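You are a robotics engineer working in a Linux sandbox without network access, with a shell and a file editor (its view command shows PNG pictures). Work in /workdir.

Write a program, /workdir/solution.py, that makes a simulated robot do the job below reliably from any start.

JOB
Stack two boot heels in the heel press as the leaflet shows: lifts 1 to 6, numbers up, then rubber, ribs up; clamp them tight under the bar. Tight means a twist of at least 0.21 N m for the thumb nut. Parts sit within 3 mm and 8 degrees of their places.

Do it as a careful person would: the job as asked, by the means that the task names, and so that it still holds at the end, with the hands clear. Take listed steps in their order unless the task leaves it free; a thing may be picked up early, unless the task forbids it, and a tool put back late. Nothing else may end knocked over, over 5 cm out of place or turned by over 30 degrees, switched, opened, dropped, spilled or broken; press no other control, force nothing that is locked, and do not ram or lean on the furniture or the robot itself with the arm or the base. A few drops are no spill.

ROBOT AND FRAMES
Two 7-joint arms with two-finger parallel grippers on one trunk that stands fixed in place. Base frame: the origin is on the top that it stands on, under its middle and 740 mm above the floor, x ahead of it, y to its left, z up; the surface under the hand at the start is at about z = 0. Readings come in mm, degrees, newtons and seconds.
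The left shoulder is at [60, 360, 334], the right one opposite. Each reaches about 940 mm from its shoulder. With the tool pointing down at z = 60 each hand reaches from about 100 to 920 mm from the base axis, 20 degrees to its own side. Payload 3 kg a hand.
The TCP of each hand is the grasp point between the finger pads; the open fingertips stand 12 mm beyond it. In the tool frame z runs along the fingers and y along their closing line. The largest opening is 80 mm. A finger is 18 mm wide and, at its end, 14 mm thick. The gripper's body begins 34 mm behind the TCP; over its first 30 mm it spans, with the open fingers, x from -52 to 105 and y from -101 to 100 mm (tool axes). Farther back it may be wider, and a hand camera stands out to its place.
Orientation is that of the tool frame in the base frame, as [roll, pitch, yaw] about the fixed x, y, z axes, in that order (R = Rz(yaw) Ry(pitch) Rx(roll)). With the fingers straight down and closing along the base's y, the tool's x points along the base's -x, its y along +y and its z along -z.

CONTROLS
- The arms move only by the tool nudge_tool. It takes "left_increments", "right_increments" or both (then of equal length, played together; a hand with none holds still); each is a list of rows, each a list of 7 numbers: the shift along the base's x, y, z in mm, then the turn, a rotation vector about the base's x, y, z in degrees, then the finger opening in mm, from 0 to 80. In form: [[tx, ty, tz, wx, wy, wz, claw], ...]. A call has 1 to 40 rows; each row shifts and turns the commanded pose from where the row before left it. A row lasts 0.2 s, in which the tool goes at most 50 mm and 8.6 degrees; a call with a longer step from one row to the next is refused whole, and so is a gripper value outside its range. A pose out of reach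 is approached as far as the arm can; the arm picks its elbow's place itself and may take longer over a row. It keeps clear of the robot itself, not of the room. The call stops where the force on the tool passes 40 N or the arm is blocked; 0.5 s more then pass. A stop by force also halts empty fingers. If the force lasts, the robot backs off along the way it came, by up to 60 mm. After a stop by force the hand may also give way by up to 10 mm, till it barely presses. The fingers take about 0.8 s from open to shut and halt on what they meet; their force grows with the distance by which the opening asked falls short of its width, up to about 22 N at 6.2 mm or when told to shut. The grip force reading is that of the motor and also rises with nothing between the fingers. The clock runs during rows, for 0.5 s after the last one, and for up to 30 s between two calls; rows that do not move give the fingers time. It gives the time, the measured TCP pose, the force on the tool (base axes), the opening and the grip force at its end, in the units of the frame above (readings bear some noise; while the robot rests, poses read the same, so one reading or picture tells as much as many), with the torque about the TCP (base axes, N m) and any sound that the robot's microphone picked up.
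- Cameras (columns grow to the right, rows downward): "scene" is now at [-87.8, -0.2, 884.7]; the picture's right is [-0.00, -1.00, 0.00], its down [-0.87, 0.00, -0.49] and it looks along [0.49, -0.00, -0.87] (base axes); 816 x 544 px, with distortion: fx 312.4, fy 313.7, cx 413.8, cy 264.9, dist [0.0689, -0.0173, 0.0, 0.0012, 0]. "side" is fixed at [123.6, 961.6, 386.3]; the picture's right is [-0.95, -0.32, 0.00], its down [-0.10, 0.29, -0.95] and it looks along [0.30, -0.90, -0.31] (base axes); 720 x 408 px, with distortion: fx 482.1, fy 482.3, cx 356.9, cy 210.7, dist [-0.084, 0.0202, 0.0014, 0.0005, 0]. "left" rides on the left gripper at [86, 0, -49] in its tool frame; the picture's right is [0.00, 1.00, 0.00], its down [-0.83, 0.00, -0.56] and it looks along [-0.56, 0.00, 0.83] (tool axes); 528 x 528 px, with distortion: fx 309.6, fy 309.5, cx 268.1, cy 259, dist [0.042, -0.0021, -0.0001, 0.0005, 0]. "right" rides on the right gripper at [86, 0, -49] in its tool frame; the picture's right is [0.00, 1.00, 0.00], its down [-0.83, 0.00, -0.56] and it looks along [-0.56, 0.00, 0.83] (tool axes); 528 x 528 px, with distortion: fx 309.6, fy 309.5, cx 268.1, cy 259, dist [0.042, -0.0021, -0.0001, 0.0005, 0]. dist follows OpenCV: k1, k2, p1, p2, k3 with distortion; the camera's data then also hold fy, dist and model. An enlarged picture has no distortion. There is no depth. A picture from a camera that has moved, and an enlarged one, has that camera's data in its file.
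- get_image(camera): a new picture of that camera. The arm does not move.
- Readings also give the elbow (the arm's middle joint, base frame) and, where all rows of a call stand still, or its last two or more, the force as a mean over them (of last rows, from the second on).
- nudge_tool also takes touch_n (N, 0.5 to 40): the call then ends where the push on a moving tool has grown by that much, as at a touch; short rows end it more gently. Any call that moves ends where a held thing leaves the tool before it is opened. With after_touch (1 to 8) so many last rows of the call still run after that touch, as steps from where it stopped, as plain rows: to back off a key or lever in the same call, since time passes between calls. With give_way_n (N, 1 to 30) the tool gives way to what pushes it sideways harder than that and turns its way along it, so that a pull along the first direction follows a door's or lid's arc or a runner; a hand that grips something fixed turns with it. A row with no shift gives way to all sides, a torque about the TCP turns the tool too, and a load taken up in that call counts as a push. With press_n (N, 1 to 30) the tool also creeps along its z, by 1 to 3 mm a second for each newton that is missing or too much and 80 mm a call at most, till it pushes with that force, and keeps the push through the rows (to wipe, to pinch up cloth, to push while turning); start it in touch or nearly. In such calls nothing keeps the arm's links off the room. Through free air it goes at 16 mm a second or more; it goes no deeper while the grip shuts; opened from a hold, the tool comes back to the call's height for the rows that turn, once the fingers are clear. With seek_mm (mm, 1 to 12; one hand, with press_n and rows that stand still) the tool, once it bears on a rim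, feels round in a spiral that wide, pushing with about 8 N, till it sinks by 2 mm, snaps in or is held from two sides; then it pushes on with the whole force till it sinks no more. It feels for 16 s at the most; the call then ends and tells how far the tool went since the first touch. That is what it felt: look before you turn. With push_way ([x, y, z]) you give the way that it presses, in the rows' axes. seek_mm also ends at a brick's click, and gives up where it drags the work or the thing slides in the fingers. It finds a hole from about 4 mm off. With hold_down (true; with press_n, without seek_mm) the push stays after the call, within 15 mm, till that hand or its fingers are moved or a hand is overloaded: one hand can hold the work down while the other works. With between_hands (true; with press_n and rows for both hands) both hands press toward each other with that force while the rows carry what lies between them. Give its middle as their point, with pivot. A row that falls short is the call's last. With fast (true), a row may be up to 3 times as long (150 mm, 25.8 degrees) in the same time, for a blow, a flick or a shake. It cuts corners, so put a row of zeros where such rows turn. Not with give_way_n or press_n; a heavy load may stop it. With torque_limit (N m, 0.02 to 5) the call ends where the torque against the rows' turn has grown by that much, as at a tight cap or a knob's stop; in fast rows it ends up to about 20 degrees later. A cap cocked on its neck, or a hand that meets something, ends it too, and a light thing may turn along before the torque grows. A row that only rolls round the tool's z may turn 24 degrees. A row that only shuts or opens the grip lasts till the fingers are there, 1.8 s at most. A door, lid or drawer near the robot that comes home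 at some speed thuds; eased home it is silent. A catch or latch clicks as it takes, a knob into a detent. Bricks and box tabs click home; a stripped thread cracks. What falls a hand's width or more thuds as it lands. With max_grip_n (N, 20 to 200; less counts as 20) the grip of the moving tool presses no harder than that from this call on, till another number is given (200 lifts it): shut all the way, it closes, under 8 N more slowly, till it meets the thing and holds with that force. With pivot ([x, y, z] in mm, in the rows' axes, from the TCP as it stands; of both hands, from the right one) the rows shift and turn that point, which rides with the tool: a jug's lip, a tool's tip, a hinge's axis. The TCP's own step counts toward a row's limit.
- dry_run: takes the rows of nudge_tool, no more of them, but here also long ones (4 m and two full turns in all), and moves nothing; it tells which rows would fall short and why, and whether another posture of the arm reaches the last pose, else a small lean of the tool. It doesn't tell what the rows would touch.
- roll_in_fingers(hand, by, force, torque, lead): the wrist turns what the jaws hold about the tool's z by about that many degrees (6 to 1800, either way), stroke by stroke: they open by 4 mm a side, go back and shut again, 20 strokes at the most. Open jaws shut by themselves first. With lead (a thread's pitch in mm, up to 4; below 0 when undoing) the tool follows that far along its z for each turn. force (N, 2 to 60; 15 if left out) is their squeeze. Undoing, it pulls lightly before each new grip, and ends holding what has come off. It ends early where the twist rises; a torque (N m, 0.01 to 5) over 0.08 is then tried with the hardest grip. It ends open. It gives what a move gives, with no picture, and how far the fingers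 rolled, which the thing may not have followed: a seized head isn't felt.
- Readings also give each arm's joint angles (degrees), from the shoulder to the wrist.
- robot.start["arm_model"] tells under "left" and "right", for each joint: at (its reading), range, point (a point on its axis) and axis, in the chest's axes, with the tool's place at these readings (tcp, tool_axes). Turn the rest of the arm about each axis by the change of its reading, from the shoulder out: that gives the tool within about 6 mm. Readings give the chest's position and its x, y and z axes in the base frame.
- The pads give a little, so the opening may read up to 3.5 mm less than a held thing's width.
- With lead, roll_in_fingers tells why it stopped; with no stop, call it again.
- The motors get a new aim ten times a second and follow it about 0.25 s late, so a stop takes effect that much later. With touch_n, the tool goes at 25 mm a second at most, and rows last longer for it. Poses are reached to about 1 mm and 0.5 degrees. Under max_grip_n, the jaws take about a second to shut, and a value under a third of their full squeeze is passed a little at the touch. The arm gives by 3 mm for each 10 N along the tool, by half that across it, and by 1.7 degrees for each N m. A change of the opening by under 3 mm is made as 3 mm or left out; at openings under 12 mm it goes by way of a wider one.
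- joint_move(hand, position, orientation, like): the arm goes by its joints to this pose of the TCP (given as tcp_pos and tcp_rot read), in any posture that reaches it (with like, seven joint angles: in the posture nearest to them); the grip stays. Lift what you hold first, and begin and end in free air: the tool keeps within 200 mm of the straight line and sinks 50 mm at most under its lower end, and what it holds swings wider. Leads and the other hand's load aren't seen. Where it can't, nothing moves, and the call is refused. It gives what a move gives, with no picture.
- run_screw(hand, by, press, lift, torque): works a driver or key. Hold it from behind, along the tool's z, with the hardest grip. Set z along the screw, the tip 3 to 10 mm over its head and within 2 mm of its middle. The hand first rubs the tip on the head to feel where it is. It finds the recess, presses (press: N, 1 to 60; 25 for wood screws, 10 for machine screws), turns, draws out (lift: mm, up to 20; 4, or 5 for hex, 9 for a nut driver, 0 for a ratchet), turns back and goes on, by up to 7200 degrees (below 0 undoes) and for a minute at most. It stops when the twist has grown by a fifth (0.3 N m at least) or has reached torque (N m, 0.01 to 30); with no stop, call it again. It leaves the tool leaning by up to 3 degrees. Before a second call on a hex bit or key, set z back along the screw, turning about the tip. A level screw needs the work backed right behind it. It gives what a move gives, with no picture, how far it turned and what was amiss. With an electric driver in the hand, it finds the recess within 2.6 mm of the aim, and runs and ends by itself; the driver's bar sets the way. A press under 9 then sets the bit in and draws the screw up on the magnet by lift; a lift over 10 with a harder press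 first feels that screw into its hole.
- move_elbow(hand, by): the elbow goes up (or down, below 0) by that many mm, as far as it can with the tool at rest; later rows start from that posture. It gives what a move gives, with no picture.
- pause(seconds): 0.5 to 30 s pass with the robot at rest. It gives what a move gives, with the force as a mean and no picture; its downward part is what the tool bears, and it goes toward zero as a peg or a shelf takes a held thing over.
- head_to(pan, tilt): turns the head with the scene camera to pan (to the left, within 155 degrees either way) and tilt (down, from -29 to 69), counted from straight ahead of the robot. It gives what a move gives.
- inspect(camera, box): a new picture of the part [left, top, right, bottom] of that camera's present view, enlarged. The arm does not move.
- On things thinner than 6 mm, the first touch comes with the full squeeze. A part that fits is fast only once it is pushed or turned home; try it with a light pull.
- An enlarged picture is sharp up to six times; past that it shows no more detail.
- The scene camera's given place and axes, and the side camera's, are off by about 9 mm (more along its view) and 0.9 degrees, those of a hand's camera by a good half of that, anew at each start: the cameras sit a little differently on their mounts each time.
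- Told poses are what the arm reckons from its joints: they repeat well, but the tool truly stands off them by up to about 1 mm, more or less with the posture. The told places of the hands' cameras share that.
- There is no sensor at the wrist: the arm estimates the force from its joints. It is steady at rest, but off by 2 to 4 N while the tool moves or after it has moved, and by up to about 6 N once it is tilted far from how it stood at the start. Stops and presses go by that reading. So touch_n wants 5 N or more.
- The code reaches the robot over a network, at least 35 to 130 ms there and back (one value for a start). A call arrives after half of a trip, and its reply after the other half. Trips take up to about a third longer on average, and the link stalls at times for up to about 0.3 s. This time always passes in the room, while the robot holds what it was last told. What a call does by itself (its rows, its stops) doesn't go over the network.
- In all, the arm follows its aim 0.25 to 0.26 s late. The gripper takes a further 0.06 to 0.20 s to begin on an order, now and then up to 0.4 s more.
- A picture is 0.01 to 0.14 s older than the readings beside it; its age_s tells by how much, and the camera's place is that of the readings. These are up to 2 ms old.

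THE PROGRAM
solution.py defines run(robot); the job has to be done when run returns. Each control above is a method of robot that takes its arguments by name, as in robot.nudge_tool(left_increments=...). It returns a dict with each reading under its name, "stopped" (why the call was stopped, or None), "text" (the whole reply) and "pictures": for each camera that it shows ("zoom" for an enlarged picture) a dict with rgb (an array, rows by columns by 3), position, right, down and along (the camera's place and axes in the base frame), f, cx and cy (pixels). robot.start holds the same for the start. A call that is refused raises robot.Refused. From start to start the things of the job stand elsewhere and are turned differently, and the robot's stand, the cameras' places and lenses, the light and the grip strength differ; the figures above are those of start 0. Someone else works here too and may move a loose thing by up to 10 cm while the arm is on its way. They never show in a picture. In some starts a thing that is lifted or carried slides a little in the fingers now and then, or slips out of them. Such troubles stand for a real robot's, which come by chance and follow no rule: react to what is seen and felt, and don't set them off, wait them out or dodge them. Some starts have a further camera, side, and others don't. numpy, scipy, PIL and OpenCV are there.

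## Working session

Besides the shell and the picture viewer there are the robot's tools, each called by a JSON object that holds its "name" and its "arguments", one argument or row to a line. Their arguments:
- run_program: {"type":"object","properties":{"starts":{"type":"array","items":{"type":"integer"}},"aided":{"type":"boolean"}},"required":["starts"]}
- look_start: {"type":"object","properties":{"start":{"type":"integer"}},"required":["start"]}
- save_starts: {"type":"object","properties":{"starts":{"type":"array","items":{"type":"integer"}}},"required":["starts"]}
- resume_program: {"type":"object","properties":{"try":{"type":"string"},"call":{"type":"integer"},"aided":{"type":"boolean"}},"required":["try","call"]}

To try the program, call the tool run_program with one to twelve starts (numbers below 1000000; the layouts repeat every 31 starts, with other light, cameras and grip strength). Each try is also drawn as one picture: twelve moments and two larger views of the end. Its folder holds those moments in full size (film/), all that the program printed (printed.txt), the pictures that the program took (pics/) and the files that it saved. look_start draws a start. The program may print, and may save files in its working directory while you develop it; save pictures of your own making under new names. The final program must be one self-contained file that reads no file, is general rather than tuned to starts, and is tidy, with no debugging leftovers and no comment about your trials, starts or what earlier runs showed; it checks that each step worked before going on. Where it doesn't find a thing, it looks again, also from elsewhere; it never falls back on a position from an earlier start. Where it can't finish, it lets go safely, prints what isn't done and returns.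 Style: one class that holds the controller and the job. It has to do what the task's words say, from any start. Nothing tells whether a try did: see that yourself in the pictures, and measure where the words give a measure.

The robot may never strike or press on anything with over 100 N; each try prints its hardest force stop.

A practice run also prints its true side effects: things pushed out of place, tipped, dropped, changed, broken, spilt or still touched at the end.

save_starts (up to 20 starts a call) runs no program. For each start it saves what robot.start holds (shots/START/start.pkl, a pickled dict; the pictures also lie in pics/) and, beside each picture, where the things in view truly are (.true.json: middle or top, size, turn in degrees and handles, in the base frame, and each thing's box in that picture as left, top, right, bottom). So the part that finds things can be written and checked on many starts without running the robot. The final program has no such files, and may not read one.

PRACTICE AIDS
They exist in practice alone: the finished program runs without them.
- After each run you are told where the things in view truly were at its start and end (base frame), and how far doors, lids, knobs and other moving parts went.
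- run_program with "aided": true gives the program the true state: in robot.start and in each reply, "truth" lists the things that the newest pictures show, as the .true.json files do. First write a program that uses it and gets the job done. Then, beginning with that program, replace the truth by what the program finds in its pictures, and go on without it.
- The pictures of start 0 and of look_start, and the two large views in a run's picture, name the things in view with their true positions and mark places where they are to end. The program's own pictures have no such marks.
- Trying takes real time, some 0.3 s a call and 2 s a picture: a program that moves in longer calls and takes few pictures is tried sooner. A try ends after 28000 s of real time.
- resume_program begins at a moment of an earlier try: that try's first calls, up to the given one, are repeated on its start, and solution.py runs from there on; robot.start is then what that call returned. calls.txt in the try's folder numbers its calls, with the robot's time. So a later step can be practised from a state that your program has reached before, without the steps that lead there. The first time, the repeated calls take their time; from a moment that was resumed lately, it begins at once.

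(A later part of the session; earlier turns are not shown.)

```bash
cd /workdir/dev; wc -l src/*.py; cat src/a_head.py
```

```text
  404 src/a_head.py
  736 src/b_job.py
   61 src/z_dev.py
 1201 total
"""Stacks two boot heels in the heel press and clamps them under the bar.

Lengths are in mm and angles in degrees; a pose is a 4 x 4 matrix. A thing's frame lies in the
middle of its underside, with y toward the round end of a heel.
"""
from functools import cache
from itertools import islice, product
from types import SimpleNamespace as Record

import cv2
import numpy as np
from numpy.linalg import inv, norm
from scipy.optimize import least_squares
from scipy.sparse.csgraph import dijkstra
from scipy.spatial.distance import cdist
from scipy.spatial.transform import Rotation

UP = np.array([0.0, 0.0, 1.0])


# ---------------------------------------------------------------------------- geometry

def pose(shift=(0, 0, 0), turn=(0, 0, 0)):
    """The pose, or array of poses, with this shift and rotation vector."""
    shift, turn = np.broadcast_arrays(np.array(shift, float), np.array(turn, float))
    turns = Rotation.from_rotvec(np.array(turn).reshape(-1, 3), degrees=True)
    result = np.tile(np.eye(4), shift.shape[:-1] + (1, 1))
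    result[..., :3, :3] = turns.as_matrix().reshape(shift.shape + (3,))
    result[..., :3, 3] = shift
    return result


def turn_of(frame):
    return Rotation.from_matrix(frame[..., :3, :3]).as_rotvec(degrees=True)


def tilt_of(frame):
    return np.degrees(np.arccos(np.clip(frame[2, 2], -1, 1)))


def raised(frame, height):
    return pose(height * UP) @ frame


def carry(frame, points):
    """Points given in a frame, as seen from outside it."""
    return points @ np.swapaxes(frame[..., :3, :3], -1, -2) + frame[..., None, :3, 3]


def grid(*ranges):
    """All combinations of values; each range is (half span, step), or 0 for none."""
    values = [np.arange(-r[0], r[0] + r[1] / 2, r[1]) if r else [0.0] for r in ranges]
    return np.stack(np.meshgrid(*values), -1).reshape(-1, len(ranges))


def box(centre, half, rounding=0.0, frame=np.eye(4)):
    return Record(frame=frame @ pose(centre), half=np.array(half, float), rounding=rounding)


def gaps(boxes, centres, radii):
    """The least distance from spheres (centres: ... x n x 3) to the boxes."""
    least = np.full(centres.shape[:-2], np.inf)
    for solid in boxes:
        beyond = abs(carry(inv(solid.frame), centres)) - solid.half + solid.rounding
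        distance = norm(np.maximum(beyond, 0), axis=-1) - solid.rounding - radii
        least = np.minimum(least, distance.min(-1))
    return least


def trace(corners, spacing, closed=True):
    """Evenly spaced points along a polygon, each with its direction (n x 2 x 3)."""
    corners = np.array([*corners, corners[0]] if closed else corners, float)
    sides = np.diff(corners, axis=0)
    ends = np.cumsum(norm(sides, axis=1))
    count = round(ends[-1] / spacing)
    along = (np.arange(count) + 0.5) * ends[-1] / count
    side = np.searchsorted(ends, along)
    directions = sides[side] / norm(sides[side], axis=1, keepdims=True)
    return np.stack([corners[side + 1] - directions * (ends[side] - along)[:, None], directions], 1)


def circle(x, y, z, radius):
    angles = np.radians(np.arange(0, 360, 5))
    return [(x + radius * np.cos(a), y + radius * np.sin(a), z) for a in angles]


def rectangle(length, width, z=0):
    return [(x * length / 2, y * width / 2, z) for x, y in ((1, -1), (1, 1), (-1, 1), (-1, -1))]


def heel_outline(width, length):
    angles = np.radians(np.arange(0, 181, 3))
    arc = [(width / 2 * np.cos(a), length * (0.515 * np.sin(a) - 0.015), 0) for a in angles]
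    return np.array([(0.48 * width, -length / 2, 0), *arc, (-0.48 * width, -length / 2, 0)])


# ---------------------------------------------------------------------------- the things

PLATE_TOP, PIN_TOP, STUD_TOP = 14.0, 61.0, 89.0
HEEL_X, FLAT_EDGE_Y, PIN_X, PIN_INSET = 42.0, -26.0, 12.0, 13.0
STUD_X, STUD_Y = 98.0, -6.0
LEAFLET_SLOPE = 59.0
HEEL = ["lift 1", "lift 2", "lift 3", "lift 4", "lift 5", "lift 6", "rubber"]
NO_EDGES = np.zeros((0, 2, 3))


def shape(size, rim=NO_EDGES, holes=(), lines=NO_EDGES, colour=None):
    """A thing's size and edges: its lower rim, the holes in its top and its printed lines."""
    holes = [trace(circle(x, y, size[2], radius), radius / 2) for x, y, radius in holes]
    return Record(size=np.array(size, float), rim=rim, holes=np.concatenate([NO_EDGES, *holes]),
                  lines=lines, colour=colour)


def heel_shape(level):
    width, length, rubber = 58 - 2.6 * level, 62 - 3.0 * level, HEEL[level] == "rubber"
    holes = [(side * PIN_X, PIN_INSET - length / 2, 2.6) for side in (-1, 1)]
    return shape((width, length, 6 if rubber else 7), trace(heel_outline(width, length), 2), holes,
                 colour="black" if rubber else ("brown", "tan")[level % 2])


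def press_shape():
    """The plate, and both sides of its white outlines, each with the white on its left."""
    lines = []
    for side in (-1, 1):
        middle = (side * HEEL_X, FLAT_EDGE_Y + 31, PLATE_TOP)
        lines.append(trace(heel_outline(59.8, 63.8) + middle, 4))
        lines.append(trace(heel_outline(56.2, 60.2)[::-1] + middle, 4))
    return shape((232, 96, PLATE_TOP), trace(rectangle(231.7, 95.7, 2), 3), lines=np.concatenate(lines))


def leaflet_shape():
    """The frames round the leaflet's pictures, on a page that leans back."""
    rules = [((x, 7, 0), (x, 266, 0)) for x in np.linspace(-201.3, 201.3, 5)]
    rules += [((-201, y, 0), (201, y, 0)) for y in np.linspace(7.2, 266.3, 4)]
    lines = np.concatenate([trace(rule, 18, closed=False) for rule in rules])
    return shape((420, 297, 0), lines=lines @ pose(turn=(LEAFLET_SLOPE, 0, 0))[:3, :3].T)


SHAPES = {kind: heel_shape(level) for level, kind in enumerate(HEEL)} | {
    "bar": shape((228, 34, 12), trace(rectangle(228, 34), 3), [(-STUD_X, 0, 5), (STUD_X, 0, 5)]),
    "nut": shape((30, 30, 14), trace(circle(0, 0, 4, 14.6), 1.5), [(0, 0, 4.3)], colour="yellow"),
    "press": press_shape(),
    "leaflet": leaflet_shape(),
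}
TONES = {"brown": (-1.0, 0.35, 0.27), "tan": (-0.3, 0.25, 0.41), "black": (-1.43, 0.0, 0.0),
         "yellow": (-0.45, 0.27, 1.12)}
RIM, CREASE, HOLE, LINE = range(4)


def edges(kind, eye):
    """The edges of a thing that show from a point in its frame, and the sort of each."""
    model = SHAPES[kind]
    top = model.rim.copy()
    top[:, 0, 2] = model.size[2]
    facing = (np.cross(top[:, 1], UP) * (eye - top[:, 0])).sum(1) > 0
    groups = [np.where(facing[:, None, None], model.rim, top), top[facing], model.holes, model.lines]
    return np.concatenate(groups), np.repeat([RIM, CREASE, HOLE, LINE], [len(g) for g in groups])


def body(kind, frame):
    """The box round a loose thing."""
    half = SHAPES[kind].size / 2
    return box(half * UP, half, 2, frame)


# ---------------------------------------------------------------------------- the arms

HANDS = ("left", "right")
OTHER = {"left": "right", "right": "left"}
MIRROR = {"left": np.diag([1.0, -1, 1, 1]), "right": np.eye(4)}
SHOULDER = (60, -360, 334)
LINKS = [pose((a, 0, 0), (twist, 0, 0)) @ pose((0, 0, d)) for a, twist, d in (
    (0, 0, 0), (0, -90, 0), (0, 90, 316), (82.5, 90, 0), (-82.5, -90, 384), (0, 90, 0), (88, 90, 0))]
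TOOL_LENGTH = 207
JOINT_SIGN = np.array([1, 1, 1, -1, 1, -1, 1])
JOINT_ZERO = np.array([0, 0, 0, 0, 0, 180, 180])
JOINT_LOW = np.array([-164, -99, -164, 6, -164, -33, -209]) + 4
JOINT_HIGH = np.array([164, 99, 164, 174, 164, 179, 119]) - 4
PARKED = np.array([(turn, -12, -60 - turn, 130, 0, 62, -20.0) for turn in (-80, -35, 10, -125)])


def beads(link, first, last, radius, count=1):
    return [(link, *centre, radius) for centre in np.linspace(first, last, count)]


ARM_SPHERES = np.array(
    beads(0, (0, 0, -290), (0, 0, -290), 76) + beads(0, (0, 0, -190), (0, 0, -40), 58, 5)
    + beads(1, (0, 0, -70), (0, 0, 70), 60, 4) + beads(1, (0, -70, 0), (0, -200, 0), 58, 4)
    + beads(2, (0, 0, -90), (50, 0, -30), 58, 2)
    + beads(3, (0, 0, -55), (0, 0, 55), 58, 3) + beads(3, (-60, 50, 0), (-82, 170, 0), 58, 4)
    + beads(4, (0, 65, -160), (0, 90, -60), 36, 4) + beads(4, (0, 0, 0), (0, 80, 0), 50, 3)
    + beads(5, (88, -35, 0), (88, 35, 0), 46, 3) + beads(5, (44, 0, 0), (44, 0, 0), 46))
HAND_SPHERES = np.array(
    beads(7, (0, 0, -130), (0, 0, -130), 46) + beads(7, (-58, 0, -125), (-58, 0, -125), 30)
    + beads(7, (0, -74, -78), (0, 74, -78), 31, 7)
    + [bead for x in (-1, 1) for bead in beads(7, (9 * x, -86, -60), (9 * x, 86, -60), 17, 11)
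       + beads(7, (10 * x, -91, -44), (10 * x, 91, -44), 11, 16)]
    + beads(7, (86, 0, -52), (86, 0, -52), 24) + beads(7, (35, 0, -85), (62, 0, -66), 14, 2))
WRIST_SPHERES = HAND_SPHERES[:, 4] > 20
FINGER_SPHERES = np.array([(7, x, 7.5, z, 7.5) for x in (-2, 2) for z in (4.5, -4)]
                          + [(7, 0, 11, -12, 10), (7, 0, 15, -22, 12), (7, 0, 15, -30, 12)])


def gripper_spheres(opening):
    finger = FINGER_SPHERES + (0, 0, opening / 2, 0, 0)
    return np.r_[HAND_SPHERES, finger, finger * (1, 1, -1, 1, 1)]


def link_step(index, angles):
    """A link's frame, seen from the link before it, at these angles about its own z."""
    return LINKS[index] @ pose(turn=np.multiply.outer(angles, UP))


def link_frames(joints):
    """The right arm's seven link frames and its tool frame; the left arm is its mirror image."""
    frames = [pose(SHOULDER)]
    for index, angles in enumerate((joints * JOINT_SIGN + JOINT_ZERO).T):
        frames.append(frames[-1] @ link_step(index, angles))
    return np.stack(frames[1:] + [frames[-1] @ pose(TOOL_LENGTH * UP)], -3)


def tool_at(hand, joints):
    return MIRROR[hand] @ link_frames(joints)[..., 7, :, :] @ MIRROR[hand]


def arm_spheres(hand, joints, spheres):
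    """Where spheres that ride on the links stand at these joint angles."""
    frames = link_frames(joints)[..., spheres[:, 0].astype(int), :3, :]
    centres = np.einsum("...nij,nj->...ni", frames[..., :3], spheres[:, 1:4]) + frames[..., 3]
    return centres @ MIRROR[hand][:3, :3]


def solve_joints(hand, tool):
    """Postures some degrees apart that put the tool at a pose, found by sweeping the last joint."""
    flange = inv(pose(SHOULDER)) @ MIRROR[hand] @ tool @ MIRROR[hand] @ pose(-TOOL_LENGTH * UP)
    seventh, branch = grid((180, 0.75), (1, 2)).T
    wrist = flange @ inv(link_step(6, seventh))
    shoulder = inv(wrist)[:, :3, 3]
    bends = np.arange(-180.0, -27)
    forearm = inv(LINKS[2] @ link_step(3, bends) @ LINKS[4])[:, :3, 3]
    fourth, across, along = (np.interp(norm(shoulder, axis=1), norm(forearm, axis=1), values, 0, 0)
                             for values in (bends, forearm[:, 0], forearm[:, 2]))
    cosine = along / np.hypot(*shoulder[:, :2].T)
    sixth = np.degrees(np.arctan2(*shoulder[:, :2].T) + branch * np.arccos(np.clip(cosine, -1, 1)))
    x, y, _ = carry(link_step(5, sixth), shoulder[:, None])[:, 0].T * across
    fifth = np.degrees(np.arctan2(-y, x))
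    upper = wrist @ inv(link_step(3, fourth) @ link_step(4, fifth) @ link_step(5, sixth))
    angles = np.c_[Rotation.from_matrix(upper[:, :3, :3]).as_euler("ZYZ", degrees=True),
                   fourth, fifth, sixth, seventh][abs(cosine) < 1]
    angles = np.r_[angles, angles * (1, -1, 1, 1, 1, 1, 1) + (180, 0, 180, 0, 0, 0, 0)]
    joints = ((angles - JOINT_ZERO) * JOINT_SIGN - JOINT_LOW) % 360 + JOINT_LOW
    joints = joints[(joints < JOINT_HIGH).all(1)]
    return joints[np.unique(joints[:, ::2] // 14, axis=0, return_index=True)[1]]


# ---------------------------------------------------------------------------- pictures

def project(shot, points):
    """Pixels of points in a picture, and the mm that a pixel spans at each."""
    seen = carry(inv(shot.eye), points)
    depth = np.maximum(seen[..., 2:], 1)
    return seen[..., :2] / depth * shot.focal + shot.centre, depth[..., 0] / shot.focal


def project_edges(shot, frame, lines):
    """Pixels of edge points, the edges' normals there (to their right), and mm per pixel."""
    pixels, scale = project(shot, carry(frame, lines[:, 0]))
    along = project(shot, carry(frame, lines[:, 0] + 0.5 * lines[:, 1]))[0] - pixels
    along /= norm(along, axis=-1, keepdims=True) + 1e-9
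    return pixels, along[..., ::-1] * (-1, 1), scale


def sample(image, pixels):
    """The image's values at a table of pixels."""
    return cv2.remap(image, pixels.astype(np.float32), None, cv2.INTER_LINEAR,
                     borderMode=cv2.BORDER_REPLICATE)


def slopes(image, blur):
    smooth = cv2.GaussianBlur(image, None, blur)
    return [cv2.Sobel(smooth, -1, *order, scale=1 / 8) for order in ((1, 0), (0, 1))]


def visible(shot, points, blockers=()):
    """Which points lie in the picture with neither an arm nor a box in front of them."""
    pixels, _ = project(shot, points)
    shown = ((pixels > 4) & (pixels < np.array(shot.image.shape[1::-1]) - 5)).all(1)
    eye = shot.eye[:3, 3]
    rays = points - eye
    centres, radii = shot.spheres[:, :3] - eye, shot.spheres[:, 3]
    share = np.clip(rays @ centres.T / (rays ** 2).sum(1, keepdims=True), 0, 1)
    shown &= (norm(share[..., None] * rays[:, None] - centres, axis=2) > radii).all(1)
    for solid in blockers:
        start = carry(inv(solid.frame), eye[None])
        walls = np.array([-1, 1])[:, None, None] * (solid.half + 1.5)
        crossings = (walls - start) / (rays @ solid.frame[:3, :3] + 1e-9)
        enter, leave = crossings.min(0).max(1), crossings.max(0).min(1)
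        shown &= (enter > leave) | (enter > 1) | (leave < 0)
    return shown


def search(shot, kind, candidates, step):
    """The candidate pose at which a thing's edges run best along those of the picture."""
    middle = candidates[len(candidates) // 2]
    lines, sorts = edges(kind, carry(inv(middle), shot.eye[None, :3, 3]))
    lines = lines[(sorts != RIM) | (lines[:, 0, 2] == SHAPES[kind].size[2])]
    lines = lines[::1 + len(lines) // 130]
    blur = max(1.0, 0.4 * step / project(shot, middle[None, :3, 3])[1][0])
    dx, dy = slopes(np.log(shot.image + 20), blur)
    strength = (dx ** 2 + dy ** 2).sum(2) + (0.04 / blur) ** 2
    field = np.dstack([(dx ** 2 - dy ** 2).sum(2), (2 * dx * dy).sum(2)]) / strength[..., None]
    field[[0, -1]] = field[:, [0, -1]] = 0
    scores = []
    for some in np.array_split(candidates, 1 + len(candidates) // 2000):
        pixels, normals, _ = project_edges(shot, some, lines)
        found, (nx, ny) = sample(field, pixels), np.moveaxis(normals, -1, 0)
        scores.append((found[..., 0] * (nx ** 2 - ny ** 2) + found[..., 1] * 2 * nx * ny).mean(1))
    return candidates[np.concatenate(scores).argmax()]


def edges_near(shot, frame, lines, sorts, reach):
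    """For each of a thing's edge points: the picture's edges across it (offsets in mm and
    strengths), how fast a shift or turn of the thing moves it that way, and a pixel's size."""
    pixels, normals, scale = project_edges(shot, frame, lines)
    steps = np.linspace(-reach, reach, 61)
    spots = pixels[:, None] + (steps / scale[:, None])[..., None] * normals[:, None]
    dx, dy = (sample(slope, spots) for slope in shot.slopes)
    across = dx * normals[:, None, :1] + dy * normals[:, None, 1:]
    rise = (across ** 2).sum(2)
    before, here, after = rise[:, :-2], rise[:, 1:-1], rise[:, 2:]
    peak = (here > before) & (here >= after)
    peak &= (sorts != LINE)[:, None] | (across[:, 1:-1].sum(2) < 0)
    parallel = (rise / ((dx ** 2 + dy ** 2).sum(2) + 1e-9))[:, 1:-1] ** 3
    faint = (0.012 * (sample(shot.image, spots).mean((1, 2)) + 60)) ** 2
    strength = peak * parallel * here / (here + faint[:, None] + 0.1 * here.max(1, keepdims=True))
    bend = np.minimum(before - 2 * here + after, -1e-9)
    offsets = steps[1:-1] + peak * (before - after) / (2 * bend) * (steps[1] - steps[0])
    nudged = frame @ pose(0.05 * np.eye(6)[:, :3], 0.05 * np.eye(6)[:, 3:])
    moved = project(shot, carry(nudged, lines[:, 0]))[0] - pixels
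    return offsets, strength, ((moved * normals).sum(2) * scale / 0.05).T, scale[:, None]


def fit(shot, kind, guess, spread, blockers=(), reach=3.0):
    """Fits a thing's edges to a picture, from a guess that may be off by spread along and about
    its axes. Gives its pose, the share of its outline in sight, and how much of that and of
    its holes the picture bears out."""
    firmness, change = (np.array(spread) + 1e-6) ** -2, np.zeros(6)
    for width in (reach, reach / 2, 0.8, 0.5):
        frame = guess @ pose(change[:3], change[3:])
        lines, sorts = edges(kind, carry(inv(frame), shot.eye[None, :3, 3]))
        shown = visible(shot, carry(frame, lines[:, 0]), blockers)
        outline = (sorts == RIM) | (sorts == LINE)
        if not shown[outline].any():
            return Record(kind=kind, frame=guess, seen=0.0, match=0.0, holes=0.0)
        offsets, strength, rates, scale = edges_near(shot, frame, lines[shown], sorts[shown],
                                                     2 * width + 1)
        step = np.zeros(6)
        for tolerance in np.maximum(np.geomspace(width, width / 2, 6)[:, None, None], 0.7 * scale):
            belief = strength * np.exp(-0.5 * ((offsets - rates @ step[:, None]) / tolerance) ** 2)
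            total = belief.sum(1) + 1e-9
            weighted = rates.T * total / (total + 0.15) / (0.5 + tolerance[:, 0]) ** 2
            step = np.linalg.solve(weighted @ rates + np.diag(firmness),
                                   weighted @ ((belief * offsets).sum(1) / total) - firmness * change)
        change += step
    matched = ((abs(offsets - rates @ step[:, None]) < 0.35 + 0.7 * scale) & (strength > 0.25)).any(1)
    holes = matched[sorts[shown] == HOLE]
    return Record(kind=kind, frame=guess @ pose(change[:3], change[3:]), seen=shown[outline].mean(),
                  match=matched[outline[shown]].mean(), holes=holes.sum() / max(1, len(holes)))


def around(frame, x=0, y=0, z=0, roll=0, pitch=0, yaw=0):
    """Poses round a frame; each range along or about its axes is (half span, step)."""
    offsets = grid(x, y, z, roll, pitch, yaw)
    return frame @ pose(offsets[:, :3], offsets[:, 3:])


def coloured_spots(shot, centre, span, blockers):
    """Middles of the patches on the table that are clearly redder or darker than it is."""
    side = np.arange(-span, span + 1, 2.0)
    points = np.dstack([*np.meshgrid(side + centre[0], side + centre[1]), np.full([len(side)] * 2, 8)])
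    pixels = project(shot, points)[0]
    inside = ((pixels > 0) & (pixels < shot.image.shape[1::-1])).all(2)
    if not inside.any():
        return []
    tones = np.log(sample(cv2.GaussianBlur(shot.image, None, 1.5), pixels) + 5)
    lit = inside & (tones.mean(2) >= np.median(tones.mean(2)[inside]))
    tones -= np.median(tones[lit], 0)
    patches = inside & ((tones[..., 0] - tones[..., 2] > 0.25) | (tones.max(2) < -0.8))
    patches = cv2.morphologyEx(patches.astype(np.uint8), cv2.MORPH_CLOSE, np.ones((4, 4)))
    depth = cv2.GaussianBlur(cv2.distanceTransform(patches, cv2.DIST_L2, 5) * 2, None, 1.5)
    peaks = points[(depth == cv2.dilate(depth, np.ones((21, 21)))) & (depth > 9) & (depth < 36)]
    return peaks[visible(shot, peaks, blockers)] * (1, 1, 0)


def colour_of(shot, centre, radius):
    """The name of a round patch's tone: its lightness, redness and yellowness against the table."""
    rings = np.array([circle(*centre, radius * share) for share in (0.6, 0.8, 1)]
                     + [circle(*centre, distance) for distance in (38, 44, 50)])
    tones = np.log(sample(shot.image, project(shot, rings)[0]) + 5).reshape(2, -1, 3)
    lit = tones[1][tones[1].mean(1) >= np.median(tones[1].mean(1))]
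    red, green, blue = np.median(tones[0], 0) - np.median(lit, 0)
    misses = {name: norm(np.subtract((green, red - green, green - blue), tone) * (0.4, 2, 1))
              for name, tone in TONES.items()}
    return min(misses, key=misses.get) if min(misses.values()) < 0.45 else "other"
```

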